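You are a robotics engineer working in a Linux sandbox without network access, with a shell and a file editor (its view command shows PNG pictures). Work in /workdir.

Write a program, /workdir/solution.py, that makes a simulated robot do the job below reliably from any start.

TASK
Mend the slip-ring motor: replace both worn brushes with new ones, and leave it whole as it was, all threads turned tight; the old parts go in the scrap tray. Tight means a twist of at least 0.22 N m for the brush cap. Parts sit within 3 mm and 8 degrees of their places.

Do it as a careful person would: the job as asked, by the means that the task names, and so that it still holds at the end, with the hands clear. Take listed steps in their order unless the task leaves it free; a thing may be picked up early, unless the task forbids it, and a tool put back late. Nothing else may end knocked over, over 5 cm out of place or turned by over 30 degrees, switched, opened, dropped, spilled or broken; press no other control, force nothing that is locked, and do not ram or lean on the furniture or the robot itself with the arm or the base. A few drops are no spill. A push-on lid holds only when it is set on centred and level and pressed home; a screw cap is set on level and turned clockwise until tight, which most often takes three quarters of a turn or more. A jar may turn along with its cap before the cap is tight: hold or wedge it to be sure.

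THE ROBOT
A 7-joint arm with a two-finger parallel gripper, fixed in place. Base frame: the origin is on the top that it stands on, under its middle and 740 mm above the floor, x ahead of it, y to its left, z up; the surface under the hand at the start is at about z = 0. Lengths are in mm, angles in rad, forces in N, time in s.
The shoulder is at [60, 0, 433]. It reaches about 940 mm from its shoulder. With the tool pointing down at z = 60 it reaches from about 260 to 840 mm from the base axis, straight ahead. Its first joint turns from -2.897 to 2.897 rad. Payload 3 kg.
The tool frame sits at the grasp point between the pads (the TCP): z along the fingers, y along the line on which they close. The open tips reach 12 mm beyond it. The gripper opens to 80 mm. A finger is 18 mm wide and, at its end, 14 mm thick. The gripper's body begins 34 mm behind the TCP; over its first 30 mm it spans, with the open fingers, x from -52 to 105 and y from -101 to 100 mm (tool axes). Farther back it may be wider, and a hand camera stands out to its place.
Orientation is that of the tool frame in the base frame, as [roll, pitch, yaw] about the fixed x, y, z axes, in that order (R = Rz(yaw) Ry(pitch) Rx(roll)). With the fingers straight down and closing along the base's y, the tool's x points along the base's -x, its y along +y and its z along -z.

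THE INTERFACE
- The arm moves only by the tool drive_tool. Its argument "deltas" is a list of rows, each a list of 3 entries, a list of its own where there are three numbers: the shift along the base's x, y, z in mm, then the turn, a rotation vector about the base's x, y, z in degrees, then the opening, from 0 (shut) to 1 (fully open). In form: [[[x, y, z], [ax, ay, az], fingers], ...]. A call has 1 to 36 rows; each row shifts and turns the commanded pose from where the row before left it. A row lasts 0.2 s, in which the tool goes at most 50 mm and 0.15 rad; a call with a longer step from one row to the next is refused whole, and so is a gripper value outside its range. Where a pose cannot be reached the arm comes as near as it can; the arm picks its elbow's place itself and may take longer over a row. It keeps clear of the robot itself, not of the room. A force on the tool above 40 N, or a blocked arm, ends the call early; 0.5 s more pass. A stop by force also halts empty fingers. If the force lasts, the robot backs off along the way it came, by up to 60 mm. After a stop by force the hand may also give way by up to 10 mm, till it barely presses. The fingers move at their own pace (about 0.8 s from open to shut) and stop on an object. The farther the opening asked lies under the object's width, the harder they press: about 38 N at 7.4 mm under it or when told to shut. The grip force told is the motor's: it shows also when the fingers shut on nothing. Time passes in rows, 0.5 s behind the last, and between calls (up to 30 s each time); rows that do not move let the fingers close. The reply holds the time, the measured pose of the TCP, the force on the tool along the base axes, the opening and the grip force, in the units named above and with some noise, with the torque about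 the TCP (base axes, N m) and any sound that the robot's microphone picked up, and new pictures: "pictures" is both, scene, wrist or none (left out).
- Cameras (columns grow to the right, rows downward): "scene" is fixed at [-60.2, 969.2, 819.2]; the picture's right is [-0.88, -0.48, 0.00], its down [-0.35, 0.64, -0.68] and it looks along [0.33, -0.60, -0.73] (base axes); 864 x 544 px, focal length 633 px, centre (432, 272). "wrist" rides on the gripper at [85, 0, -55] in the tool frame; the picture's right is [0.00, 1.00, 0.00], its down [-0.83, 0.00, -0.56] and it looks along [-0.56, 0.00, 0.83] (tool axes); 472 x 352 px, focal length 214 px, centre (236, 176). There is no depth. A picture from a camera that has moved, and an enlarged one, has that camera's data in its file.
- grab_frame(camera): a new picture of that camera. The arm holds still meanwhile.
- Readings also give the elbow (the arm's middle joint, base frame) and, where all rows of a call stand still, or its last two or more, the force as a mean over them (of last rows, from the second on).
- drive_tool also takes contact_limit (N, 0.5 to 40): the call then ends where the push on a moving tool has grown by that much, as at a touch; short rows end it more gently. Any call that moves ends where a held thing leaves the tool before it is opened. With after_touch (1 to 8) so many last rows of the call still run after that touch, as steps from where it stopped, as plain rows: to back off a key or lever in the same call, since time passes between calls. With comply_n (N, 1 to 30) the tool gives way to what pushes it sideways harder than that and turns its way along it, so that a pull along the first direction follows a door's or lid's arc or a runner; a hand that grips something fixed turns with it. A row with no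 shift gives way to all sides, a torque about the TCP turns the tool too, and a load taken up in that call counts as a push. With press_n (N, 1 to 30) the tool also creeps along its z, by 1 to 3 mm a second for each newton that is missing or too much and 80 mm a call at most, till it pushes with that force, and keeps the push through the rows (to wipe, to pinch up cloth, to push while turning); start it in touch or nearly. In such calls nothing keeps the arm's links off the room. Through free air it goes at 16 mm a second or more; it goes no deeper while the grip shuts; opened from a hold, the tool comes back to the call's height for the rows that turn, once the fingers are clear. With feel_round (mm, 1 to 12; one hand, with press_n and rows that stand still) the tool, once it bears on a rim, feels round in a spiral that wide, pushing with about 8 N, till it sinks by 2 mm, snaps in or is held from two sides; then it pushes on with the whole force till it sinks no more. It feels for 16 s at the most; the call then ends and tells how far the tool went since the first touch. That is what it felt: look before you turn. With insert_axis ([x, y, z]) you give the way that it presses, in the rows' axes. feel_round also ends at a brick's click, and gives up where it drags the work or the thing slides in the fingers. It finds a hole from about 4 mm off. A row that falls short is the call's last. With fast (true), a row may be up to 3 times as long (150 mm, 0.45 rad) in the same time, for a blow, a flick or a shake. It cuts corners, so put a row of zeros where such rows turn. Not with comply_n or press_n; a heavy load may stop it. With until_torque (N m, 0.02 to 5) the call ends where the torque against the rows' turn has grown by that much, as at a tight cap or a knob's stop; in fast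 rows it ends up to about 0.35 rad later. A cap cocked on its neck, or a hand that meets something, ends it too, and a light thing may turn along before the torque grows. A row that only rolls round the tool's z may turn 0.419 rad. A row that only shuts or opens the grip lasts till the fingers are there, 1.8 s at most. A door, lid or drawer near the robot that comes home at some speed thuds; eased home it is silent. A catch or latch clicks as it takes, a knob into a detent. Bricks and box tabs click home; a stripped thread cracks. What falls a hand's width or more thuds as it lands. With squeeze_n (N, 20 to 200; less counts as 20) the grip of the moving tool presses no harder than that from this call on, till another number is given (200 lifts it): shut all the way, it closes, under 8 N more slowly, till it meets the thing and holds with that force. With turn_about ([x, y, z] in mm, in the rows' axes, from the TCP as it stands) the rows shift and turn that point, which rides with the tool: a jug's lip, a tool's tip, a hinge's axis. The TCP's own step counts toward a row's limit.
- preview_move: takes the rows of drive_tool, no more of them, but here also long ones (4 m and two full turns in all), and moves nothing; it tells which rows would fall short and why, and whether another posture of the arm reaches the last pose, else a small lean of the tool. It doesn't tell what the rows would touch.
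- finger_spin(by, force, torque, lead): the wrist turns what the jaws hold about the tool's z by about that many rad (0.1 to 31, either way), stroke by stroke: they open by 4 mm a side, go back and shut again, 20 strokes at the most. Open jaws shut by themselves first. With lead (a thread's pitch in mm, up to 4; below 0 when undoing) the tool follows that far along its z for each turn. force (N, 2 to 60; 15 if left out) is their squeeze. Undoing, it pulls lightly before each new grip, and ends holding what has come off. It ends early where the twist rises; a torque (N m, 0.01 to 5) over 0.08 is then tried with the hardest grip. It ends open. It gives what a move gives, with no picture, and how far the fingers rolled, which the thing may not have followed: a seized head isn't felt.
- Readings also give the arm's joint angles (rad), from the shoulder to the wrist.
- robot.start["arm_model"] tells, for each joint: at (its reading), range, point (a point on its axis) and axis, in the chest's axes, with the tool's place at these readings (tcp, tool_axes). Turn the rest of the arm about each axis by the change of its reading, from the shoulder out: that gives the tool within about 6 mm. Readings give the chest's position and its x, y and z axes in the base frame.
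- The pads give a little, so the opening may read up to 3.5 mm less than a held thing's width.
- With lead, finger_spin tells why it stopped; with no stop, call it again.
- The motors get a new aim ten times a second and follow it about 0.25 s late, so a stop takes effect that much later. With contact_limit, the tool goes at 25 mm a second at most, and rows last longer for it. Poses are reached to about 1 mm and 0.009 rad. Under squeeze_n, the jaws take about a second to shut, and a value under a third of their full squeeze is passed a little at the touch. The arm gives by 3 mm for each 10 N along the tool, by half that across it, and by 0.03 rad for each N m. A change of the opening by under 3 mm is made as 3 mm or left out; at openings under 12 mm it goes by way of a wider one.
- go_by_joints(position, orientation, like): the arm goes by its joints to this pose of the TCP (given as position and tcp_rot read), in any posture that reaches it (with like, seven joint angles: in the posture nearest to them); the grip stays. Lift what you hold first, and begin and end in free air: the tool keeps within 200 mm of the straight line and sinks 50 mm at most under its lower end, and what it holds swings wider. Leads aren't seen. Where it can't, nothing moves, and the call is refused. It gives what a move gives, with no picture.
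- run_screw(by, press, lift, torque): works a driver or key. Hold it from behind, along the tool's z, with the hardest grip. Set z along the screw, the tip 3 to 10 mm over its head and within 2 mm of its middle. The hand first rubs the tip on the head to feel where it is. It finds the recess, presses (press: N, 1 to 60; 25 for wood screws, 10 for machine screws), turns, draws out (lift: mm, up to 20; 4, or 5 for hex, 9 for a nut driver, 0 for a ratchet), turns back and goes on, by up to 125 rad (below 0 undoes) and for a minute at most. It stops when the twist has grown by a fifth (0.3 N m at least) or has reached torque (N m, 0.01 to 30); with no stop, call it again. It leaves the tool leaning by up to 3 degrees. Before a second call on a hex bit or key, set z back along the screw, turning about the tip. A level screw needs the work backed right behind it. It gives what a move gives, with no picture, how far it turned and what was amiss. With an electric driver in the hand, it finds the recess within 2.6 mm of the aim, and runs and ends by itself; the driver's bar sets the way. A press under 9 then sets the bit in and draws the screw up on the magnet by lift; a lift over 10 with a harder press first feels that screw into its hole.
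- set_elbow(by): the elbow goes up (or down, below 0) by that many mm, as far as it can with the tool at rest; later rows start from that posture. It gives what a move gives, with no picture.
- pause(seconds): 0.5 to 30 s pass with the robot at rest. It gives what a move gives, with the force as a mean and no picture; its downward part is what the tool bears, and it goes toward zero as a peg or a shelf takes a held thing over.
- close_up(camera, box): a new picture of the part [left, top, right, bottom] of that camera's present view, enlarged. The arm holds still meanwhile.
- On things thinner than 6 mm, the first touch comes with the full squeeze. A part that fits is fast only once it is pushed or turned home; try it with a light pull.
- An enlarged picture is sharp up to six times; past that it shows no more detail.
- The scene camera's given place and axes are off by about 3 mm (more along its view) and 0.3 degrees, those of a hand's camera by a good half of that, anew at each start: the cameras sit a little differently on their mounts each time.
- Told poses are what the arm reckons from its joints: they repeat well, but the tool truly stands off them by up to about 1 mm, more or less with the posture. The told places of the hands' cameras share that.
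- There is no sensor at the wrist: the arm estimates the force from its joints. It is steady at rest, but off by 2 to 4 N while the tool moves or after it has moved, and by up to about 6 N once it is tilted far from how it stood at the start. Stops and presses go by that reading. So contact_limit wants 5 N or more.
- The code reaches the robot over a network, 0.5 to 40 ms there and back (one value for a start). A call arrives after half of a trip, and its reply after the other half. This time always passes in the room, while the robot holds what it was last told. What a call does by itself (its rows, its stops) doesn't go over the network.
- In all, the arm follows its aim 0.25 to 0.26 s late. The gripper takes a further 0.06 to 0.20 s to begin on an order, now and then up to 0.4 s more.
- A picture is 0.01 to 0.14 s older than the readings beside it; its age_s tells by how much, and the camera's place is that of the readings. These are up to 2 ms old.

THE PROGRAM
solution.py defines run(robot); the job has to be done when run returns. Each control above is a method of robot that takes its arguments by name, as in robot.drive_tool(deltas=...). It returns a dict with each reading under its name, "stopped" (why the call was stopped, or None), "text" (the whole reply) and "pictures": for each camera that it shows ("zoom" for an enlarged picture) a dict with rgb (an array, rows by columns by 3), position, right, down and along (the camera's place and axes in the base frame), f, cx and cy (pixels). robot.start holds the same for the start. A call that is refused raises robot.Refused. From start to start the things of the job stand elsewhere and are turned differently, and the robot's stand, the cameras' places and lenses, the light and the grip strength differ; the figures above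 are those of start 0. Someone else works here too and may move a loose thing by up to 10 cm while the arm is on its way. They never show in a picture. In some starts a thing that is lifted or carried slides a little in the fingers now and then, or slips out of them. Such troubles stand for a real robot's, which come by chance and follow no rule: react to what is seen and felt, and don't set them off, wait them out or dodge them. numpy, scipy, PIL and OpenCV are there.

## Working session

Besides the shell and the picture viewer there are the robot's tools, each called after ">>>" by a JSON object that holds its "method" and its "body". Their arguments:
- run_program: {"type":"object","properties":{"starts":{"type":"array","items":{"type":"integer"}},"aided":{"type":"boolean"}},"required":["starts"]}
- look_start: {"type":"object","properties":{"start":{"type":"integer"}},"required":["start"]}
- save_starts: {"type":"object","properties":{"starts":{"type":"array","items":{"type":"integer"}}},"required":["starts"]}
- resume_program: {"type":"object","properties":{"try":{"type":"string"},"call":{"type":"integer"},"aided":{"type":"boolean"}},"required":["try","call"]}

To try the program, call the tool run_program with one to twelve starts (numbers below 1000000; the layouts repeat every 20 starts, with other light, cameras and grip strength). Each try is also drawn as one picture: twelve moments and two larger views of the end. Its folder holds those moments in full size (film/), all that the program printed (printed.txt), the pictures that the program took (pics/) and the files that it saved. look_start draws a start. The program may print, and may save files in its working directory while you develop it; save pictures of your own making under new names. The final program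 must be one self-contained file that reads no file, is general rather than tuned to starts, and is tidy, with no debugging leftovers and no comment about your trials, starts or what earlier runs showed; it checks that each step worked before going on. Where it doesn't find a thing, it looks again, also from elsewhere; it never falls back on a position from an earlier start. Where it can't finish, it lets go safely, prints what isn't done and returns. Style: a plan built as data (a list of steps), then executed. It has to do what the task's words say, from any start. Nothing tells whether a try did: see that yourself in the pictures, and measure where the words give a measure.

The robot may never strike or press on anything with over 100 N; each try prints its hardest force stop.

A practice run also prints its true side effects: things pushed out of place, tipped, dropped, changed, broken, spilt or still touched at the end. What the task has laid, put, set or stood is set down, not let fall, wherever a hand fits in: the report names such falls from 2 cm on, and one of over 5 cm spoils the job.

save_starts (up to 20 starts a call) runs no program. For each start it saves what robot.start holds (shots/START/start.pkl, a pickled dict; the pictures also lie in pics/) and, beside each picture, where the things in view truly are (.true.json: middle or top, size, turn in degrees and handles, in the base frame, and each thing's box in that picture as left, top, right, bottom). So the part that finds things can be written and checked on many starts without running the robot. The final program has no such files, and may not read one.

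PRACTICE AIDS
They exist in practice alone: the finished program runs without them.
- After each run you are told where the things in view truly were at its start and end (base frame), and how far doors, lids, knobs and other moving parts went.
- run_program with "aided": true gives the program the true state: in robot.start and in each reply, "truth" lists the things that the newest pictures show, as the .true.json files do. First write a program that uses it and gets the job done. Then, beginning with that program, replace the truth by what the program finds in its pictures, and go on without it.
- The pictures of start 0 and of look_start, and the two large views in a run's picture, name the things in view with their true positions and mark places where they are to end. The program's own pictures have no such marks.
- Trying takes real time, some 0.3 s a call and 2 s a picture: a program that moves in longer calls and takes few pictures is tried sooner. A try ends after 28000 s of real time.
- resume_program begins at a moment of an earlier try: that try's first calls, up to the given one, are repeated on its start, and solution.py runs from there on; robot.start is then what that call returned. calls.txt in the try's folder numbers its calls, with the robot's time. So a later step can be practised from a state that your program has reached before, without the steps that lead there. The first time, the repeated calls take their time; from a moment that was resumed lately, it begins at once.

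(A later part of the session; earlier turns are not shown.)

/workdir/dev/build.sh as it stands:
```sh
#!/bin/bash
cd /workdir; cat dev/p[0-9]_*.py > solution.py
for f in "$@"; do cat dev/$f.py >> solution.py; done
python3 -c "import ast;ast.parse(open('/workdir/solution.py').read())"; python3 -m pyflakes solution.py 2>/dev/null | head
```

```bash
cd /workdir; cat dev/p2_vision.py dev/p3_find.py; cat dev/wrap.py
```

```text
# ---------------------------------------------------------------- pictures

BENCH_RED, BENCH_BLUE = -0.52, -0.19
COLOURS = {
    "bench": lambda red, blue, level: (red < -0.3) & (red + blue < -0.45),
    "motor": lambda red, blue, level: (red + blue > -0.42) & (blue - red > 0.16) & (red < -0.08),
    "tray": lambda red, blue, level: (red > 0.65) & (blue > -0.45),
    "brass": lambda red, blue, level: (red > -0.2) & (red < 0.45) & (blue < -0.6),
    "rust": lambda red, blue, level: (red > 0.05) & (red < 0.5) & (blue < -0.12) & (blue > -0.55),
    "white": lambda red, blue, level: (np.hypot(red, blue) < 0.19) & (level > 1.45),
    "carbon": lambda red, blue, level: (np.hypot(red + 0.04, blue) < 0.17) & (level < 1.25),
    "black": lambda red, blue, level: (np.hypot(red + 0.04, blue) < 0.17) & (level < 0.9),
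}


def log_ratios(rgb):
    """Brightness, and the logarithms of red and of blue over green."""
    smooth = cv2.GaussianBlur(rgb.astype(np.float32), (0, 0), 0.8) + 4
    return smooth.mean(2), np.log(smooth[..., 0] / smooth[..., 1]), np.log(smooth[..., 2] / smooth[..., 1])


def camera_pose(picture):
    axes = np.array([picture["right"], picture["down"], picture["along"]], float)
    return Pose(picture["position"], Rotation.from_matrix(axes.T).as_matrix())


class View:
    """A picture with its camera. Colours and brightness are measured against those of the green bench."""

    def __init__(self, picture, camera):
        self.rgb = picture["rgb"].astype(np.float32)
        self.eye, self.axes = camera.p, camera.R.T
        self.focal = picture["f"]
        self.centre = np.array([picture["cx"], picture["cy"]]) - 0.5
        self.size = np.array(self.rgb.shape[1::-1])
        self.blind = np.zeros(self.rgb.shape[:2], np.uint8)
        self.level, self.red, self.blue = log_ratios(self.rgb)
        bench = self.mask("bench")
        if bench.mean() > 0.03:
            self.red += BENCH_RED - np.median(self.red[bench])
            self.blue += BENCH_BLUE - np.median(self.blue[bench])
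        self.level /= np.median(self.level[bench] if bench.mean() > 0.03 else self.level)

    def cover(self, points):
        """Disregard what shows within the outline of these points."""
        cv2.fillConvexPoly(self.blind, cv2.convexHull(np.rint(self.project(points)).astype(np.int32)), 1)

    def project(self, points):
        local = (np.asarray(points, float) - self.eye) @ self.axes.T
        return self.centre + self.focal * local[..., :2] / np.maximum(local[..., 2:], 1e-3)

    def on_level(self, pixels, z):
        """Where the rays through these pixels meet the height z."""
        rays = (np.asarray(pixels, float) - self.centre) / self.focal @ self.axes[:2] + self.axes[2]
        return self.eye + rays * (z - self.eye[2]) / np.minimum(rays[..., 2:], -1e-3)

    def contains(self, pixels, margin=0):
        return ((pixels >= margin) & (pixels <= self.size - 1 - margin)).all(-1)

    def sample(self, image, points, outside=0.0):
        """The image's values where these points show."""
        pixels = self.project(points)
        column, row = np.moveaxis(np.rint(np.clip(pixels, 0, self.size - 1)).astype(int), -1, 0)
        return np.where(self.contains(pixels) & (self.blind[row, column] == 0), image[row, column], outside)

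    def mask(self, colour):
        """Where a colour of the table shows; "a|b" is either, "not a" the rest."""
        if colour.startswith("not "):
            return ~self.mask(colour[4:])
        return np.any([COLOURS[name](self.red, self.blue, self.level) for name in colour.split("|")], 0)


# ---------------------------------------------------------------- edge fitting
# A shape maps the eye's place in a thing's frame to its visible edges: rows of point and tangent.

def line(start, end, count):
    start, end = np.array(start, float), np.array(end, float)
    along = (np.arange(count)[:, None] + 0.5) / count
    return np.hstack([start + along * (end - start), np.tile(unit(end - start), (count, 1))])


def circle(radius, z, count=72):
    a = np.arange(count) * 2 * np.pi / count
    c, s, zero = np.cos(a), np.sin(a), np.zeros(count)
    return np.stack([radius * c, radius * s, zero + z, -s, c, zero], 1)


def unhidden(edges, eye, boxes):
    """The edges that none of the boxes (low corner, high corner) hides."""
    points = edges[:, :3]
    ray = unit(eye - points) + 1e-9
    seen = np.ones(len(edges), bool)
    for low, high in boxes:
        a, b = (np.asarray(low) - points) / ray, (np.asarray(high) - points) / ray
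        seen &= np.maximum(a, b).min(1) < np.maximum(np.minimum(a, b).max(1), 0) + 0.05
    return edges[seen]


def box_edges(low, high, spacing=1.2):
    edges = []
    for axis in range(3):
        for corner in itertools.product(*[(low[i],) if i == axis else (low[i], high[i]) for i in range(3)]):
            start, way = np.array(corner, float), np.eye(3)[axis]
            length = high[axis] - low[axis]
            edges.append(line(start + way, start + way * (length - 1), min(12, int(length / spacing))))
    return np.vstack(edges)


def finger_shape(gap):
    def shape(eye):
        edges = []
        for side in (-1, 1):
            front, top = side * (gap / 2 + PAD_SEAM_FRONT), side * (gap / 2 + PAD_SEAM_TOP)
            edges += [line((PAD_FRONT, front, PAD_TOP + 2), (PAD_FRONT, front, 8), 16),
                      line((PAD_FRONT - 2, top, PAD_TOP), (2 - PAD_FRONT, top, PAD_TOP), 16)]
        return np.vstack(edges)
    return shape


def cap_shape(eye):
    """The cap's outline. Its frame lies in the middle of its top, with z towards the open end."""
    reach = np.hypot(eye[0], eye[1])
    edges = []
    for z, end_seen in ((CAP_CHAMFER, eye[2] < 0), (CAP_HEIGHT, eye[2] > CAP_HEIGHT)):
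        rim = circle(CAP_RADIUS, z)
        edges.append(rim[(rim[:, :2] @ eye[:2] > CAP_RADIUS ** 2) != end_seen])
    if reach > CAP_RADIUS:
        for angle in heading_of(eye) + np.arccos(CAP_RADIUS / reach) * np.array([-1, 1]):
            foot = CAP_RADIUS * np.array([np.cos(angle), np.sin(angle), 0])
            edges.append(line(foot + 2 * Z, foot + (CAP_HEIGHT - 2) * Z, 8))
    return np.vstack(edges)


def holder_shape(eye):
    """The holder's rim and the chamfers of its slots. Its frame lies in the middle of its top."""
    rim = circle(HOLDER_RADIUS, 0)
    edges = [rim[rim[:, :2] @ unit(eye)[:2] < HOLDER_RADIUS / 5]]
    for side, (out, z) in itertools.product((-1, 1), ((0, -SLOT_CHAMFER), (SLOT_CHAMFER, 0))):
        y = side * (SLOT_WIDTH / 2 + out)
        edges.append(line((-18, y, z), (18, y, z), 16))
        for slot in SLOTS:
            x = slot + side * (SLOT_THICKNESS / 2 + out)
            if out or side * (x - eye[0]) > -0.5 * eye[2]:
                edges.append(line((x, -7, z), (x, 7, z), 8))
    return np.vstack(edges)


def brush_shape(carbon_length, hidden_by=()):
    """A brush's head and carbon. Its frame lies in the middle of the head's top, with z towards the carbon."""
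    half = np.array([BRUSH_THICKNESS, BRUSH_WIDTH]) / 2
    boxes = [(np.r_[-half, BEVEL], np.r_[half, HEAD_HEIGHT]),
             (np.r_[CARBON_PLAY - half, BRUSH_LENGTH - carbon_length], np.r_[half - CARBON_PLAY, BRUSH_LENGTH - 2 * BEVEL])]
    edges = np.vstack([box_edges(*box) for box in boxes])
    spring = ((-4, -4, HEAD_HEIGHT), (4, 4, BRUSH_LENGTH - carbon_length))
    return lambda eye: unhidden(edges, eye, [*boxes, spring, *hidden_by])


def contrast(view, pixels, normals, reach):
    """How sharply the colour changes at each half pixel across each edge point, on a scale from 0 to 1."""
    steps = np.arange(-reach - 0.5, reach + 0.6, 0.5)
    image = cv2.GaussianBlur(view.rgb, (0, 0), 1.0)
    across = pixels[:, None] + steps[:, None] * normals[:, None]
    tangents = normals[:, None, ::-1] * [1, -1]
    colours = np.mean([cv2.remap(image, (across + k * tangents).astype(np.float32), None, cv2.INTER_LINEAR,
                                 borderMode=cv2.BORDER_REPLICATE) for k in (-2, 0, 2)], 0)
    change = colours[:, 2:] - colours[:, :-2]
    grey = change.mean(2, keepdims=True)
    strength = np.linalg.norm(grey + 2 * (change - grey), axis=2)
    level = ndimage.uniform_filter1d(colours.mean(2), 41, axis=1, mode="nearest")[:, 1:-1]
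    strength /= level + 20
    return strength / (strength + 0.08)


def fit_edges(views, shape, pose, moves):
    """Shift and turn the pose within the moves (rows of shift and rotation vector) till its edges match.

    Returns the pose and the share of the edge points that lie on an edge of the pictures.
    """
    moves = np.array(moves, float)
    random = np.random.default_rng(0)
    share = 0.0
    for spread in (1.0, 0.5, 0.2, 0, 0, 0):
        seen = []
        for view in views:
            edges = shape(pose.inverse()(view.eye))
            points, tangents = pose(edges[:, :3]), edges[:, 3:] @ pose.R.T
            inside = view.contains(view.project(points), 4)
            points, tangents = points[inside], tangents[inside]
            pixels = view.project(points)
            normals = unit(view.project(points + 0.1 * tangents) - pixels)[:, ::-1] * [1, -1]
            flow = moves[:, None, :3] + np.cross(moves[:, None, 3:], points - pose.p)
            slopes = ((view.project(points + 0.01 * flow) - pixels) * normals).sum(2).T * 100
            if len(points):
                seen.append((view, pixels, normals, slopes))
        if not seen:
            return pose, 0.0
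        slopes = np.vstack([item[3] for item in seen])
        reach = int(np.clip(spread * np.abs(slopes).sum(1).max(), 3, 120))
        profiles = np.vstack([contrast(*item[:3], reach) for item in seen])
        rows = np.arange(len(slopes))
        if spread:
            blur = max(1.0, spread * np.linalg.norm(slopes, axis=1).mean() / 6)
            profiles = ndimage.gaussian_filter1d(profiles, blur, axis=1)
            step = np.zeros(len(moves))
            for scale, count in ((1, 8000), (0.3, 1500), (0.1, 500)):
                trials = np.clip(step + scale * spread * random.uniform(-1, 1, (count, len(moves))), -spread, spread)
                index = np.clip(np.rint(2 * (trials @ slopes.T + reach)).astype(int), 0, 4 * reach)
                step = trials[profiles[rows, index].mean(1).argmax()]
        else:
            peak = profiles[:, 1:-1].argmax(1) + 1
            before, best, after = (profiles[rows, peak + k] for k in (-1, 0, 1))
            sharp = (best >= np.maximum(before, after)) & (best > 0.25)
            offset = (peak + np.clip(0.5 * (before - after) / (before - 2 * best + after - 1e-9), -1, 1)) / 2 - reach
            step = np.zeros(len(moves))
            for _ in range(5):
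                weight = sharp * best / (1 + (offset - slopes @ step) ** 2)
                step = np.linalg.solve(slopes.T * weight @ slopes + 20 * np.eye(len(moves)), slopes.T * weight @ offset)
            share = np.mean(sharp & (np.abs(offset - slopes @ step) < 2))
        move = step @ moves
        pose = Pose(pose.p + move[:3], turn(move[3:]) @ pose.R)
    return pose, share


def shifts(*vectors):
    return [np.r_[v, 0, 0, 0] for v in vectors]


def turns(*vectors):
    return [np.r_[0, 0, 0, v] for v in vectors]


def upright(reach, height=0.0, heading=0.0):
    """The moves of a thing that stays upright."""
    return shifts(reach * X, reach * Y, height * Z) + turns(heading * Z)


# ---------------------------------------------------------------- rough search by colour
# A template lists colours, each with the points of the thing's frame that should show it and the share of
# them that is enough.

def outline(low, high, z, spacing):
    points = grid(*[np.linspace(a, b, int((b - a) / spacing) + 2) for a, b in zip(low, high)], [z])
    return points[(np.isclose(points[:, :2], low) | np.isclose(points[:, :2], high)).any(1)]


def motor_template():
    shell = [(x, (radius - 3) * np.cos(a), MOTOR_AXIS_HEIGHT + (radius - 3) * np.sin(a))
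             for start, end, radius in MOTOR_DRUMS[:2] for x in np.linspace(start + 12, end - 16, 4)
             for a in np.radians([0, 45, 90, 135, 180, 225, 315]) if abs(x) > 30 or np.sin(a) < 0.5]
    shell += list(grid(np.linspace(MOTOR_FEET[0][0] + 5, MOTOR_FEET[1][0] - 5, 4), [-72, 72], [6]))
    cap = np.vstack([circle(CAP_RADIUS - 3, CAP_SEATED_TOP - depth, 8)[:, :3] for depth in (2, 28)])
    return [("motor", np.array(shell), 1), ("black", cap, 1), ("bench", outline((-100, -120), (250, 120), 0, 40), 0.45)]


def leaflet_template():
    """The leaflet's frame lies in the middle of its front edge, with y towards its back."""
    slope = np.hypot(LEAFLET_LEAN, LEAFLET_HEIGHT)
    face = np.array([X, [0, LEAFLET_LEAN / slope, LEAFLET_HEIGHT / slope], 0 * Z])
    inner, outer = (outline((-LEAFLET_WIDTH / 2 - margin, -margin), (LEAFLET_WIDTH / 2 + margin, slope + margin), 0, 35)
                    for margin in (-7, 9))
    middle = grid(np.linspace(-0.4, 0.4, 9) * LEAFLET_WIDTH, np.linspace(0.1, 0.7, 6) * slope, [0])
    return [("white", inner @ face, 1), ("bench", outer[outer[:, 1] < 0.6 * slope] @ face, 1),
            ("motor|black", middle @ face, 0.15), ("white", middle @ face, 0.4)]


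def tray_template():
    half = np.array(TRAY_SIZE) / 2
    rims = [outline(margin - half, half - margin, z, 15) for z, margin in ((TRAY_RIM - 1, 2), (2, 5))]
    return [("tray", np.vstack(rims), 1)]


def rack_template():
    head = grid([-3.5, 0, 3.5], [-6.5, 0, 6.5], BRUSH_TOP_IN_RACK - np.array([1, 8]))
    return [("brass", head, 1), ("not brass", circle(22, BRUSH_TOP_IN_RACK, 12)[:, :3], 0.7)]


def cap_template():
    solid = [circle(radius, z, 12)[:, :3] for radius in (12, CAP_RADIUS - 2) for z in (1, CAP_HEIGHT - 1)]
    return [("black", np.vstack(solid), 0.9), ("not black", circle(CAP_RADIUS + 7, CAP_HEIGHT / 2, 24)[:, :3], 1)]


def brush_template(head_colour, carbon_length):
    head = grid([-4, 0, 4], [-7, 0, 7], [1, HEAD_HEIGHT - 1])
    carbon = grid([-3.8, 3.8], [-6.8, 0, 6.8], BRUSH_LENGTH - np.linspace(1, carbon_length - 1, 4))
    return [(head_colour, head, 1), ("carbon|" + head_colour, carbon, 1), ("carbon", carbon, 0.4)]


def search(view, template, around, reach, step, count=1):
    """The best places of a template within reach of a point: a list of score (0 to 1) and pose."""
    images = [view.mask(colour).astype(np.float32) for colour, _, _ in template]

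    def scores(trials):
        cos, sin = np.cos(trials[:, 2:]), np.sin(trials[:, 2:])
        total = 1.0
        for image, (_, points, enough) in zip(images, template):
            x, y, z = points.T
            placed = np.stack([trials[:, :1] + cos * x - sin * y, trials[:, 1:2] + sin * x + cos * y, 0 * cos + z], -1)
            total = total * np.minimum(view.sample(image, placed, 0.3 * enough).mean(1) / enough, 1)
        return total ** (1 / len(images))

    steps = np.array([step, step, np.pi / 8])
    offsets = np.arange(-reach, reach + 1, step)
    places = grid(offsets + around[0], offsets + around[1], [0])
    places = places[view.sample(ndimage.maximum_filter(images[0], 61), places + Z * template[0][1][:, 2].mean()) > 0]
    if not len(places):
        return [(0.0, on_bench(around, 0))]
    trials = (places[:, None] + grid([0], [0], np.arange(-np.pi, np.pi, steps[2]))).reshape(-1, 3)
    rough = np.concatenate([scores(part) for part in np.array_split(trials, len(trials) // 5000 + 1)])
    nearby = grid(*[np.linspace(-1, 1, 7)] * 3) * steps
    found = []
    for _ in range(12 * count):
        best = trials[rough.argmax()]
        rough[(np.abs(trials - best) < 2.1 * steps).all(1)] = 0
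        for scale in (1, 0.6, 0.3, 0.15):
            fine = scores(best + scale * nearby)
            best = best + scale * nearby[fine > fine.max() - 0.005].mean(0)
        found.append((fine.max(), on_bench(best, best[2])))
    distinct = []
    for score, pose in sorted(found, key=lambda item: -item[0]):
        if all(np.linalg.norm(pose.p - other.p) > 4 * step for _, other in distinct):
            distinct.append((score, pose))
    return distinct[:count]


def agreement(views, template):
    """A function that tells how well the colours suit a template, from 0 to 1, for many origins and axes at once."""
    masks = [[view.mask(colour) for view in views] for colour, _, _ in template]

    def scores(origins, axes):
        total = 1.0
        for images, (_, points, enough) in zip(masks, template):
            placed = origins[..., None, :] + points @ np.swapaxes(axes, -1, -2)
            shown = np.mean([view.sample(image, placed, 0.3) for view, image in zip(views, images)], 0)
            total = total * np.clip((shown * (placed[..., 2] > -1.5)).mean(-1) / enough, 0.02, 1)
        return total ** (1 / len(template))
    return scores


def match(views, template, ray):
    """The pose in space that suits a template best, with its first colour near a point of the ray: score and pose."""
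    random, count, suits = np.random.default_rng(0), 5000, agreement(views, template)
    colour, middle = template[0][0], template[0][1].mean(0)
    starts = random.choice(ray, count) + random.normal(0, 2.5, (count, 3))
    core = starts[:, None] + grid(*[[-3, 0, 3]] * 3)
    inside = np.mean([view.sample(view.mask(colour), core, 0.3) for view in views], (0, 2))

    def climb():
        places = random.choice(starts[inside >= 0.8 * inside.max()], count)
        axes = Rotation.from_quat(random.normal(size=(count, 4))).as_matrix()
        for spread in 0.8 ** np.arange(10):
            places = places + spread * random.normal(0, 2, (count, 3))
            axes = turn(spread * random.normal(0, 0.25, (count, 3))) @ axes
            scores = suits(places - axes @ middle, axes)
            best = np.argsort(-scores)[np.arange(count) % 120]
            places, axes = places[best], axes[best]
        return scores.max(), Pose(places[0] - axes[0] @ middle, axes[0])

    return max((climb() for _ in range(2)), key=lambda found: found[0])


# ---------------------------------------------------------------- the loose parts

def extent(pose, radius, *heights):
    return pose(np.vstack([circle(radius, z, 16)[:, :3] for z in heights]))


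def cap_rests(_):
    return [hanging(0)] + [hanging(heading, np.pi / 2) for heading in ALL_ROUND[:6]]


def brush_rests(axes):
    lying = hanging(heading_of(axes[:, 2]), np.pi / 2)
    return [hanging(heading) for heading in np.arange(4) * np.pi / 4] + [lying, lying @ turn(np.pi / 2 * Z)]


class Part:
    """A kind of loose part: how it looks, the ways it rests on a level top, and the things on which it hardly lies."""

    def __init__(self, name, template, area, shape, outline, rests, never_on=(), seldom_on=()):
        self.name, self.template, self.area, self.shape = name, template, area, shape
        self.outline, self.rests = outline, rests
        self.never_on, self.seldom_on = ("stand", "wall", "leaflet", *never_on), seldom_on

    def place(self, views, rough):
        """The pose whose edges fit best, at rest or else leaning, and the share of the edges that fit."""
        pivot = self.template[0][1].mean(0)

        def fit(axes, moves, favour):
            pose, share = fit_edges(views, lambda eye: self.shape(eye + pivot) - np.r_[pivot, 0 * Z], Pose(rough(pivot), axes), moves)
            return pose @ Pose(-pivot), share + favour

        reach = np.ptp(self.outline[:, 0]) / 10 + 2
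        fits = [fit(axes, upright(reach, 1.8 * reach, 0.4), 0) for axes in self.rests(rough.R)]
        fits += [fit(rough.R @ turn(roll * Z), shifts(*(0.7 * reach * np.eye(3))) + turns(*(0.2 * np.eye(3))), -0.1)
                 for roll in (0, np.pi / 2)]
        suits = agreement(views, self.template)
        return max(fits, key=lambda found: found[1] + suits(found[0].p, found[0].R))


BRUSH_OUTLINE = grid([-1, 1], [-1, 1], np.linspace(0, 2, 5)) * (BRUSH_THICKNESS, BRUSH_WIDTH, BRUSH_LENGTH) / 2
CAP = Part("cap", cap_template(), 2400, cap_shape, extent(Pose(0 * Z), CAP_RADIUS, 0, CAP_HEIGHT), cap_rests)
NEW_BRUSH = Part("new brush", brush_template("brass", NEW_CARBON), 220, brush_shape(NEW_CARBON),
                 BRUSH_OUTLINE, brush_rests, seldom_on=("holder",))
WORN_BRUSH = Part("worn brush", brush_template("rust", WORN_CARBON), 220, brush_shape(WORN_CARBON),
                  BRUSH_OUTLINE, brush_rests, never_on=("holder", "tray"))


# ================================================================ development wrapper
import pickle as _pk, traceback as _tb, sys as _sys, time as _time
np.set_printoptions(precision=2, suppress=True, linewidth=200)
_log = open('log.txt', 'w'); _S = dict(n=0, arm=None, brief=[])
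def L(*a): print(*a, file=_log, flush=True)
def _where():
    f = _sys._getframe(2); names = []
    while f:
        if f.f_code.co_name[0] not in '_<' and f.f_code.co_name not in ('run', 'move', 'call', 'drive', 'go_across'): names.append(f.f_code.co_name)
        if f.f_code.co_name == 'run': break
        f = f.f_back
    return '/'.join(names[::-1])
_call = Arm.call
def _dcall(self, control, **kw):
    _S['arm'] = self; before = self.aim; _S['calls'] = _S.get('calls', 0) + 1
    try: st = _call(self, control, **kw)
    except Exception as e:
        L('REFUSED', control, e); raise
    r = self.reply
    if control in ('grab_frame', 'close_up'):
        L(f"#{_S['calls']} {r['clock']:6.1f} {_where()} {control} {kw} -> v{_S['n']+1}"); return st
    err = ''
    if control == 'drive_tool':
        aim = before.p + np.sum([d[0] for d in kw['deltas']], 0); err = f"n{len(kw['deltas'])} e{self.pose.p - aim}"
    l, h = lean_and_heading(self.pose)
    snd = [x for x in r['text'].split('\n') if 'sound' in x or 'heard' in x]
    L(f"#{_S['calls']} {r['clock']:6.1f} {_where()} p{self.pose.p} h{np.degrees(h):.1f} l{np.degrees(l[:2])} {err} F{r['contact_force']} M{r['moment'][2]} g{r['finger_gap']}/{r['grip_force']} q{np.array(r['joint angles'])[[2,3,4,5,6]]}", (r['fingers rolled'], r['strokes']) if control == 'finger_spin' else '', st[:90], *snd)

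    return st
Arm.call = _dcall
_view = Arm.view
def _dview(self, picture, camera):
    v = _view(self, picture, camera)
    if _sys._getframe(1).f_code.co_name == 'look_at' and picture is self.robot.start['pictures']['wrist']: return v
    _S['n'] += 1; v.n = _S['n']
    ok, png = cv2.imencode('.png', picture['rgb'])
    _pk.dump(dict(png=png, pic={k: x for k, x in picture.items() if k != 'rgb'}, blind=v.blind.astype(bool) if 0 else cv2.imencode(".png", v.blind)[1], eye=v.eye, axes=v.axes, tool=(self.pose.p, self.pose.R), gap=self.gap, truth=self.reply.get('truth'), where=_where(), camera=camera), open(f"v{v.n}.pkl", 'wb'))
    return v
Arm.view = _dview
def _truth(p):
    t = [(np.linalg.norm(np.array(x.get('centre', x.get('top')))[:2] - p[:2]), i, x) for i, x in enumerate(_S['arm'].reply.get('truth') or [])] if _S['arm'] else []
    if not t: return ''
    x = min(t)[2]; return f"| {x['name']} {x.get('centre', x.get('top'))} yaw {x.get('yaw')} tilt {x.get('tilt')}"
_fit = fit_edges
def fit_edges(views, shape, pose, moves):
    if _sys._getframe(1).f_code.co_name == 'fit': return _fit(views, shape, pose, moves)
    t0 = _time.process_time(); F, q = _fit(views, shape, pose, moves); T = _S['arm'].pose if _S['arm'] else F; G = T.inverse() @ F
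    _pk.dump(dict(guess=(pose.p, pose.R), fit=(F.p, F.R), moves=np.array(moves), q=q), open(f"f{views[0].n}_{shape.__qualname__.split('.')[0]}.pkl", 'wb'))
    L(f"   FIT {shape.__qualname__.split('.')[0]} v{views[0].n} q{q:.2f} p{F.p} h{np.degrees(F.heading):.1f} moved{F.p - pose.p} {np.degrees(Rotation.from_matrix(F.R @ pose.R.T).as_rotvec())}", f"in tool {G.p} {np.degrees(Rotation.from_matrix(G.R).as_rotvec())}" if np.linalg.norm(G.p) < 25 else '', _truth(F.p), f"{_time.process_time()-t0:.1f}s")
    return F, q
_search = search
def search(view, template, *a, **k):
    t0 = _time.process_time(); out = _search(view, template, *a, **k)
    for s, F in out: L(f"   SEARCH {template[0][0]} v{view.n} s{s:.2f} p{F.p[:2]} h{np.degrees(F.heading):.1f}", _truth(F.p), f"{_time.process_time()-t0:.1f}s")
    return out
_match = match
def match(views, template, middles):
    t0 = _time.process_time(); s, F = _match(views, template, middles); c = F((16.5 if template[0][0] == 'black' else 23) * Z)
    _pk.dump(dict(views=[v.n for v in views], colour=template[0][0], middles=middles, fit=(F.p, F.R), s=s), open(f"m{views[-1].n}.pkl", 'wb'))
    L(f"   MATCH {template[0][0]} v{[v.n for v in views]} s{s:.2f} centre{c} axis{F.R[:, 2]}", _truth(c), f"{_time.process_time()-t0:.1f}s")
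    return s, F
_place = Part.place
def _dplace(self, views, rough):
    F, q = _place(self, views, rough); c = F((16.5 if self is CAP else 23) * Z)
    L(f"   PLACE {self.name} q{q:.2f} centre{c} axis{F.R[:, 2]}", _truth(c)); return F, q
Part.place = _dplace
_count = Job.count_scrap
def _dcount(self, side):
    n = _count(self, side); L('   COUNT', n, f"v{_S['n']}"); _pk.dump((self.bench.tray.p, self.bench.tray.R), open(f"t{_S['n']}.pkl", 'wb')); return n
Job.count_scrap = _dcount
_init = Trouble.__init__
def _dinit(self, *a):
    _init(self, *a); L('TROUBLE', _where(), a); 'slipped' in a[0] or _S['brief'].append(f"{_S['arm'].reply['clock'] if _S['arm'] else 0:.0f}s #{_S.get('calls')} {_where()}: {a[0][:70]}")
Trouble.__init__ = _dinit
_run = run
def run(robot):
    try: _run(robot)
    except Exception: L(_tb.format_exc()); print(_tb.format_exc()[-600:])
    print(*_S['brief'], sep='\n')
```

```bash
cd /workdir; dev/build.sh wrap chaos; ls runs | tail -5
```

```text
039_start3
039_start33
039_start38
039_start5
039_start7
```

>>> {"method": "run_program", "body": {"starts": [0,1,2,3,4,5,6,7,8,9,10,11], "aided": true}}

```text
start 0: the program ran to its end; ended at 512 s after 209 calls; force stops 0; side effects: none; picture: runs/040_start0/film.png
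truly, at the start (base frame, mm): new brush middle [320.0, 232.0, 27.0], turned -90.0 degrees; new brush middle [320.0, 188.0, 27.0], turned -90.0 degrees; brush cap middle [310.0, 380.0, 135.0], turned -90.0 degrees; scrap tray top [280.0, 710.0, 6.0], turned -90.0 degrees; leaflet middle [502.0, 448.0, 133.0], turned -91.0 degrees
truly, at the end (base frame, mm): brush cap middle [310.0, 380.0, 135.0], turned -132.0 degrees; worn brush middle [281.0, 731.0, 29.0], turned -90.0 degrees; worn brush middle [278.0, 691.0, 14.0], turned -90.0 degrees; scrap tray top [280.0, 710.0, 6.0], turned -90.0 degrees; scrap tray middle [280.0, 710.0, 20.0], turned -90.0 degrees; leaflet middle [502.0, 448.0, 133.0], turned -91.0 degrees
Trouble with 'scrap the first worn brush': the part slipped out of the fingers
Trouble with 'scrap the second worn brush': the part slipped out of the fingers
Trouble with 'screw the cap on': the fingers do not pass the cap
Done.
CHAOS #33 worn brush scrap_brush/step_aside/travel [174. 450. 144.]
CHAOS #53 worn brush scrap_brush/lay_in_tray/set_down/feel/shift [280. 731.  54.]
310s #133 screw_cap_on/pick: the fingers do not pass the cap

start 1: the program ran to its end; ended at 539 s after 211 calls; force stops 0; side effects: none; picture: runs/040_start1/film.png
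truly, at the start (base frame, mm): new brush middle [370.0, 282.0, 27.0], turned -90.0 degrees; new brush middle [370.0, 238.0, 27.0], turned -90.0 degrees; brush cap middle [360.0, 430.0, 135.0], turned -90.0 degrees; scrap tray top [330.0, 760.0, 6.0], turned -90.0 degrees
truly, at the end (base frame, mm): brush cap middle [360.0, 430.0, 135.0], turned -89.0 degrees; worn brush middle [331.0, 737.0, 29.0], turned 60.0 degrees; worn brush middle [322.0, 768.0, 11.0], turned 55.0 degrees; scrap tray top [330.0, 761.0, 6.0], turned -90.0 degrees; scrap tray middle [330.0, 761.0, 20.0], turned -90.0 degrees
Trouble with 'take the cap off': the part slipped out of the fingers
Trouble with 'take the cap off': the cap does not come off
Trouble with 'take the cap off': the part slipped out of the fingers
Done.
CHAOS #15 cap park_cap/unscrew_cap [361. 430. 172.]
139s #34 park_cap/unscrew_cap: the cap does not come off
CHAOS #52 cap park_cap/unscrew_cap [361. 429. 170.]

start 2: the program ran to its end; ended at 796 s after 356 calls; force stops 1, the hardest at 40 N; side effects: none; picture: runs/040_start2/film.png
truly, at the start (base frame, mm): new brush middle [370.0, 232.0, 27.0], turned -90.0 degrees; new brush middle [370.0, 188.0, 27.0], turned -90.0 degrees; brush cap middle [360.0, 380.0, 135.0], turned -90.0 degrees; scrap tray top [330.0, 710.0, 6.0], turned -90.0 degrees
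truly, at the end (base frame, mm): worn brush middle [331.0, 688.0, 29.0], turned 60.0 degrees; worn brush middle [332.0, 732.0, 29.0], turned -120.0 degrees; scrap tray top [330.0, 711.0, 6.0], turned -90.0 degrees; scrap tray middle [330.0, 711.0, 20.0], turned -90.0 degrees; leaflet middle [610.0, 528.0, 133.0], turned -97.0 degrees
Trouble with 'fit the first new brush': the part slipped out of the fingers
Trouble with 'fit the first new brush': the part slipped out of the fingers
Trouble with 'fit the first new brush': the part slipped out of the fingers
Trouble with 'fit the second new brush': the part slipped out of the fingers
Trouble with 'fit the second new brush': stopped in row 13: the force on the tool passed its limit at 40 N (the readings are from after the stop); the commanded pose is now the measured one
Done.
CHAOS #123 new brush fit_brush/insert_brush/feel/shift [360. 390. 148.]
389s #170 fit_brush/fetch_new_brush/right_brush/park_cap/find_cap/see_upright_cap/measure: the cap is not seen clearly
CHAOS #213 new brush fit_brush/insert_brush/travel [333. 362. 214.]
608s #284 fit_brush/insert_brush/feel/shift: stopped in row 13: the force on the tool passed its limit at 40 N (the

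start 3: the program ran to its end; ended at 402 s after 152 calls; force stops 0; side effects: none; picture: runs/040_start3/film.png
truly, at the start (base frame, mm): new brush middle [370.0, 182.0, 27.0], turned -90.0 degrees; new brush middle [370.0, 138.0, 27.0], turned -90.0 degrees; brush cap middle [360.0, 330.0, 135.0], turned -90.0 degrees; scrap tray top [330.0, 660.0, 6.0], turned -90.0 degrees
truly, at the end (base frame, mm): brush cap middle [360.0, 330.0, 135.0], turned 37.0 degrees; worn brush middle [332.0, 639.0, 29.0], turned 61.0 degrees; worn brush middle [331.0, 681.0, 29.0], turned -89.0 degrees; scrap tray top [330.0, 660.0, 6.0], turned -90.0 degrees; scrap tray middle [330.0, 660.0, 20.0], turned -90.0 degrees
Trouble with 'fit the second new brush': the part slipped out of the fingers
Done.
CHAOS #117 new brush fit_brush/insert_brush/feel/shift [361. 319. 152.]

start 4: the program ran to its end; ended at 509 s after 210 calls; force stops 0; side effects: none; picture: runs/040_start4/film.png
truly, at the start (base frame, mm): new brush middle [270.0, 282.0, 27.0], turned -90.0 degrees; new brush middle [270.0, 238.0, 27.0], turned -90.0 degrees; brush cap middle [260.0, 430.0, 135.0], turned -90.0 degrees; scrap tray top [230.0, 760.0, 6.0], turned -90.0 degrees; leaflet middle [453.0, 565.0, 133.0], turned -95.0 degrees
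truly, at the end (base frame, mm): worn brush middle [227.0, 743.0, 29.0], turned 60.0 degrees; worn brush middle [233.0, 785.0, 29.0], turned -120.0 degrees; scrap tray top [230.0, 761.0, 6.0], turned -90.0 degrees; scrap tray middle [230.0, 761.0, 20.0], turned -90.0 degrees; leaflet middle [453.0, 565.0, 133.0], turned -95.0 degrees
Trouble with 'take the cap off': the part slipped out of the fingers
Trouble with 'screw the cap on': the part slipped out of the fingers
Done.
CHAOS #16 cap park_cap/put/set_down/travel [100. 390.  52.]
CHAOS #141 cap screw_cap_on/travel [260. 431. 192.]

start 5: the program ran to its end; ended at 688 s after 295 calls; force stops 0; side effects: none; picture: runs/040_start5/film.png
truly, at the start (base frame, mm): new brush middle [370.0, 132.0, 27.0], turned -90.0 degrees; new brush middle [370.0, 88.0, 27.0], turned -90.0 degrees; brush cap middle [360.0, 280.0, 135.0], turned -90.0 degrees; scrap tray top [330.0, 610.0, 6.0], turned -90.0 degrees; leaflet middle [614.0, 256.0, 133.0], turned -84.0 degrees
truly, at the end (base frame, mm): brush cap middle [360.0, 280.0, 135.0], turned 79.0 degrees; worn brush middle [331.0, 589.0, 29.0], turned 60.0 degrees; worn brush middle [330.0, 631.0, 29.0], turned -91.0 degrees; scrap tray top [330.0, 610.0, 6.0], turned -90.0 degrees; scrap tray middle [330.0, 610.0, 20.0], turned -90.0 degrees
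Trouble with 'fit the first new brush': the part slipped out of the fingers
Trouble with 'fit the first new brush': the part slipped out of the fingers
Trouble with 'fit the second new brush': the fingers missed the new brush
Done.
CHAOS #78 new brush fit_brush/insert_brush/travel/swing_over [250. 249. 215.]
CHAOS #105 new brush fit_brush/insert_brush/travel [361. 289. 198.]
468s #209 fit_brush/fetch_new_brush/right_brush/pick/grip: the fingers missed the new brush

start 6: the program ran to its end; ended at 418 s after 174 calls; force stops 0; side effects: brush worn1 was dropped, not set down; picture: runs/040_start6/film.png
truly, at the start (base frame, mm): new brush middle [370.0, 132.0, 27.0], turned -90.0 degrees; new brush middle [370.0, 88.0, 27.0], turned -90.0 degrees; brush cap middle [360.0, 280.0, 135.0], turned -90.0 degrees; scrap tray top [330.0, 610.0, 6.0], turned -90.0 degrees; leaflet middle [615.0, 241.0, 133.0], turned -85.0 degrees
truly, at the end (base frame, mm): brush cap middle [360.0, 280.0, 135.0], turned 119.0 degrees; worn brush middle [313.0, 625.0, 14.0], turned 45.0 degrees; worn brush middle [331.0, 631.0, 29.0], turned -90.0 degrees; scrap tray top [330.0, 610.0, 6.0], turned -90.0 degrees; scrap tray middle [330.0, 610.0, 20.0], turned -90.0 degrees
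Trouble with 'take the cap off': the part slipped out of the fingers
Trouble with 'scrap the second worn brush': the part slipped out of the fingers
Done.
CHAOS #15 cap park_cap/unscrew_cap [360. 280. 192.]
CHAOS #71 worn brush scrap_brush/lay_in_tray/set_down/travel [329. 592. 215.]

start 7: the program ran to its end; ended at 443 s after 183 calls; force stops 0; side effects: none; picture: runs/040_start7/film.png
truly, at the start (base frame, mm): new brush middle [270.0, 282.0, 27.0], turned -90.0 degrees; new brush middle [270.0, 238.0, 27.0], turned -90.0 degrees; brush cap middle [260.0, 430.0, 135.0], turned -90.0 degrees; scrap tray top [230.0, 760.0, 6.0], turned -90.0 degrees; leaflet middle [528.0, 444.0, 133.0], turned -84.0 degrees
truly, at the end (base frame, mm): worn brush middle [230.0, 741.0, 29.0], turned 60.0 degrees; worn brush middle [230.0, 784.0, 29.0], turned -120.0 degrees; scrap tray top [230.0, 761.0, 6.0], turned -90.0 degrees; scrap tray middle [230.0, 761.0, 20.0], turned -90.0 degrees
Trouble with 'take the cap off': the part slipped out of the fingers
Trouble with 'scrap the second worn brush': the part slipped out of the fingers
Done.
CHAOS #15 cap park_cap/unscrew_cap [261. 430. 185.]
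CHAOS #67 worn brush scrap_brush/step_aside/travel [206. 415. 222.]

start 8: the program ran to its end; ended at 569 s after 229 calls; force stops 0; side effects: none; picture: runs/040_start8/film.png
truly, at the start (base frame, mm): new brush middle [320.0, 282.0, 27.0], turned -90.0 degrees; new brush middle [320.0, 238.0, 27.0], turned -90.0 degrees; brush cap middle [310.0, 430.0, 135.0], turned -90.0 degrees; scrap tray top [280.0, 760.0, 6.0], turned -90.0 degrees
truly, at the end (base frame, mm): brush cap middle [310.0, 430.0, 135.0], turned -38.0 degrees; worn brush middle [270.0, 767.0, 11.0], turned -92.0 degrees; worn brush middle [274.0, 738.0, 11.0], turned -34.0 degrees; scrap tray top [280.0, 761.0, 6.0], turned -90.0 degrees; scrap tray middle [280.0, 761.0, 20.0], turned -90.0 degrees; leaflet middle [538.0, 540.0, 133.0], turned -110.0 degrees
Trouble with 'scrap the first worn brush': the part slipped out of the fingers
Trouble with 'fit the second new brush': the part slipped out of the fingers
Done.
CHAOS #31 worn brush scrap_brush/step_aside/travel [174. 469. 145.]
CHAOS #104 new brush fit_brush/step_aside/travel [261. 297. 115.]

start 9: the program ran to its end; ended at 771 s after 352 calls; force stops 0; side effects: none; picture: runs/040_start9/film.png
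truly, at the start (base frame, mm): new brush middle [426.0, -98.0, 27.0], turned -135.0 degrees; new brush middle [395.0, -129.0, 27.0], turned -135.0 degrees; brush cap middle [523.0, 14.0, 135.0], turned -135.0 degrees; scrap tray top [735.0, 269.0, 6.0], turned -135.0 degrees
truly, at the end (base frame, mm): brush cap middle [523.0, 14.0, 135.0], turned 28.0 degrees; worn brush middle [718.0, 247.0, 14.0], turned -75.0 degrees; worn brush middle [755.0, 280.0, 11.0], turned -89.0 degrees; scrap tray top [737.0, 269.0, 6.0], turned -135.0 degrees; scrap tray middle [737.0, 269.0, 20.0], turned -135.0 degrees; leaflet middle [732.0, -136.0, 133.0], turned -121.0 degrees
Trouble with 'scrap the first worn brush': the part slipped out of the fingers
Trouble with 'scrap the second worn brush': the part slipped out of the fingers
Trouble with 'fit the second new brush': the part slipped out of the fingers
Trouble with 'fit the second new brush': the part slipped out of the fingers
Trouble with 'fit the second new brush': something is in the way of the new brush
Trouble with 'fit the second new brush': the fingers do not pass the new brush
Trouble with 'fit the second new brush': the fingers do not pass the new brush
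Trouble with 'fit the second new brush': the fingers do not pass the new brush
Done.
CHAOS #100 new brush fit_brush/draw_out/feel/shift [426. -97.  79.]
CHAOS #121 new brush fit_brush/see_held_brush/step_aside/travel [370.  53. 199.]
318s #140 fit_brush/fetch_new_brush/right_brush/put/set_down: something is in the way of the new brush
367s #167 fit_brush/fetch_new_brush/right_brush/pick: the fingers do not pass the new brush
405s #187 fit_brush/fetch_new_brush/right_brush/pick: the fingers do not pass the new brush
442s #206 fit_brush/fetch_new_brush/right_brush/pick: the fingers do not pass the new brush

start 10: the program ran to its end; ended at 417 s after 162 calls; force stops 0; side effects: brush cap on the floor; picture: runs/040_start10/film.png
truly, at the start (base frame, mm): new brush middle [320.0, 232.0, 27.0], turned -90.0 degrees; new brush middle [320.0, 188.0, 27.0], turned -90.0 degrees; brush cap middle [310.0, 380.0, 135.0], turned -90.0 degrees; scrap tray top [280.0, 710.0, 6.0], turned -90.0 degrees
truly, at the end (base frame, mm): new brush middle [320.0, 232.0, 27.0], turned -90.0 degrees; new brush middle [320.0, 188.0, 27.0], turned -90.0 degrees; brush cap middle [-125.0, 1015.0, -713.0], turned -177.0 degrees; worn brush middle [310.0, 390.0, 125.0], turned -90.0 degrees; worn brush middle [310.0, 370.0, 125.0], turned -90.0 degrees; scrap tray top [280.0, 710.0, 6.0], turned -90.0 degrees; leaflet middle [560.0, 434.0, 133.0], turned -86.0 degrees; scrap tray middle [280.0, 710.0, 20.0], turned -90.0 degrees
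Trouble with 'take the cap off': the part slipped out of the fingers
Trouble with 'take the cap off': the cap is not found
Trouble with 'take the cap off': the cap is not found
Trouble with 'take the cap off': the cap is not found
Trouble with 'take the cap off': the cap is not found
Trouble with 'take the cap off': the cap is not found
Trouble with 'take the cap off': the cap is not found
Trouble with 'take the cap off': the cap is not found
Not done: take the cap off; scrap the first worn brush; scrap the second worn brush; fit the first new brush; fit the second new brush; screw the cap on; see both worn brushes in the tray
CHAOS #16 cap park_cap/put/set_down/travel [231. 364. 194.]
123s #38 park_cap/find_cap/find: the cap is not found
167s #57 park_cap/find_cap/find: the cap is not found
211s #76 park_cap/find_cap/find: the cap is not found
264s #98 park_cap/find_cap/find: the cap is not found
322s #121 park_cap/find_cap/find: the cap is not found
367s #140 park_cap/find_cap/find: the cap is not found
412s #159 park_cap/find_cap/find: the cap is not found

start 11: the program ran to its end; ended at 704 s after 315 calls; force stops 0; side effects: brush worn2 was dropped, not set down; picture: runs/040_start11/film.png
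truly, at the start (base frame, mm): new brush middle [370.0, 132.0, 27.0], turned -90.0 degrees; new brush middle [370.0, 88.0, 27.0], turned -90.0 degrees; brush cap middle [360.0, 280.0, 135.0], turned -90.0 degrees; scrap tray top [330.0, 610.0, 6.0], turned -90.0 degrees
truly, at the end (base frame, mm): new brush middle [641.0, 145.0, 7.0], turned -96.0 degrees; new brush middle [360.0, 290.0, 125.0], turned -90.0 degrees; brush cap middle [160.0, 351.0, 17.0], turned -60.0 degrees; worn brush middle [330.0, 588.0, 29.0], turned 61.0 degrees; worn brush middle [331.0, 630.0, 29.0], turned -90.0 degrees; scrap tray top [330.0, 610.0, 6.0], turned -90.0 degrees; leaflet middle [579.0, 372.0, 133.0], turned -96.0 degrees
Trouble with 'scrap the first worn brush': the part slipped out of the fingers
Trouble with 'fit the second new brush': the part slipped out of the fingers
Trouble with 'fit the second new brush': the part slipped out of the fingers
Trouble with 'fit the second new brush': the part slipped out of the fingers
Trouble with 'fit the second new brush': the part slipped out of the fingers
Trouble with 'fit the second new brush': the part slipped out of the fingers
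Trouble with 'fit the second new brush': the hand cannot get there
Trouble with 'fit the second new brush': the hand cannot get there
Trouble with 'fit the second new brush': the hand cannot get there
Not done: fit the second new brush; screw the cap on; see both worn brushes in the tray
CHAOS #37 worn brush scrap_brush/lay_in_tray/set_down/travel [330. 632. 100.]
293s #128 fit_brush/fetch_new_brush/grip_standing_brush/pick/easiest: the hand cannot get there
CHAOS #135 new brush sh/fetch_new_brush/right_brush/put/set_down/travel [301. 209. 214.]
337s #148 fit_brush/fetch_new_brush/grip_standing_brush/pick/easiest: the hand cannot get there
649s #289 fit_brush/fetch_new_brush/right_brush/lift_fallen_brush/pick/easiest: the hand cannot get there
673s #301 fit_brush/fetch_new_brush/right_brush/lift_fallen_brush/pick/easiest: the hand cannot get there
696s #312 fit_brush/fetch_new_brush/right_brush/lift_fallen_brush/pick/easiest: the hand cannot get there
```

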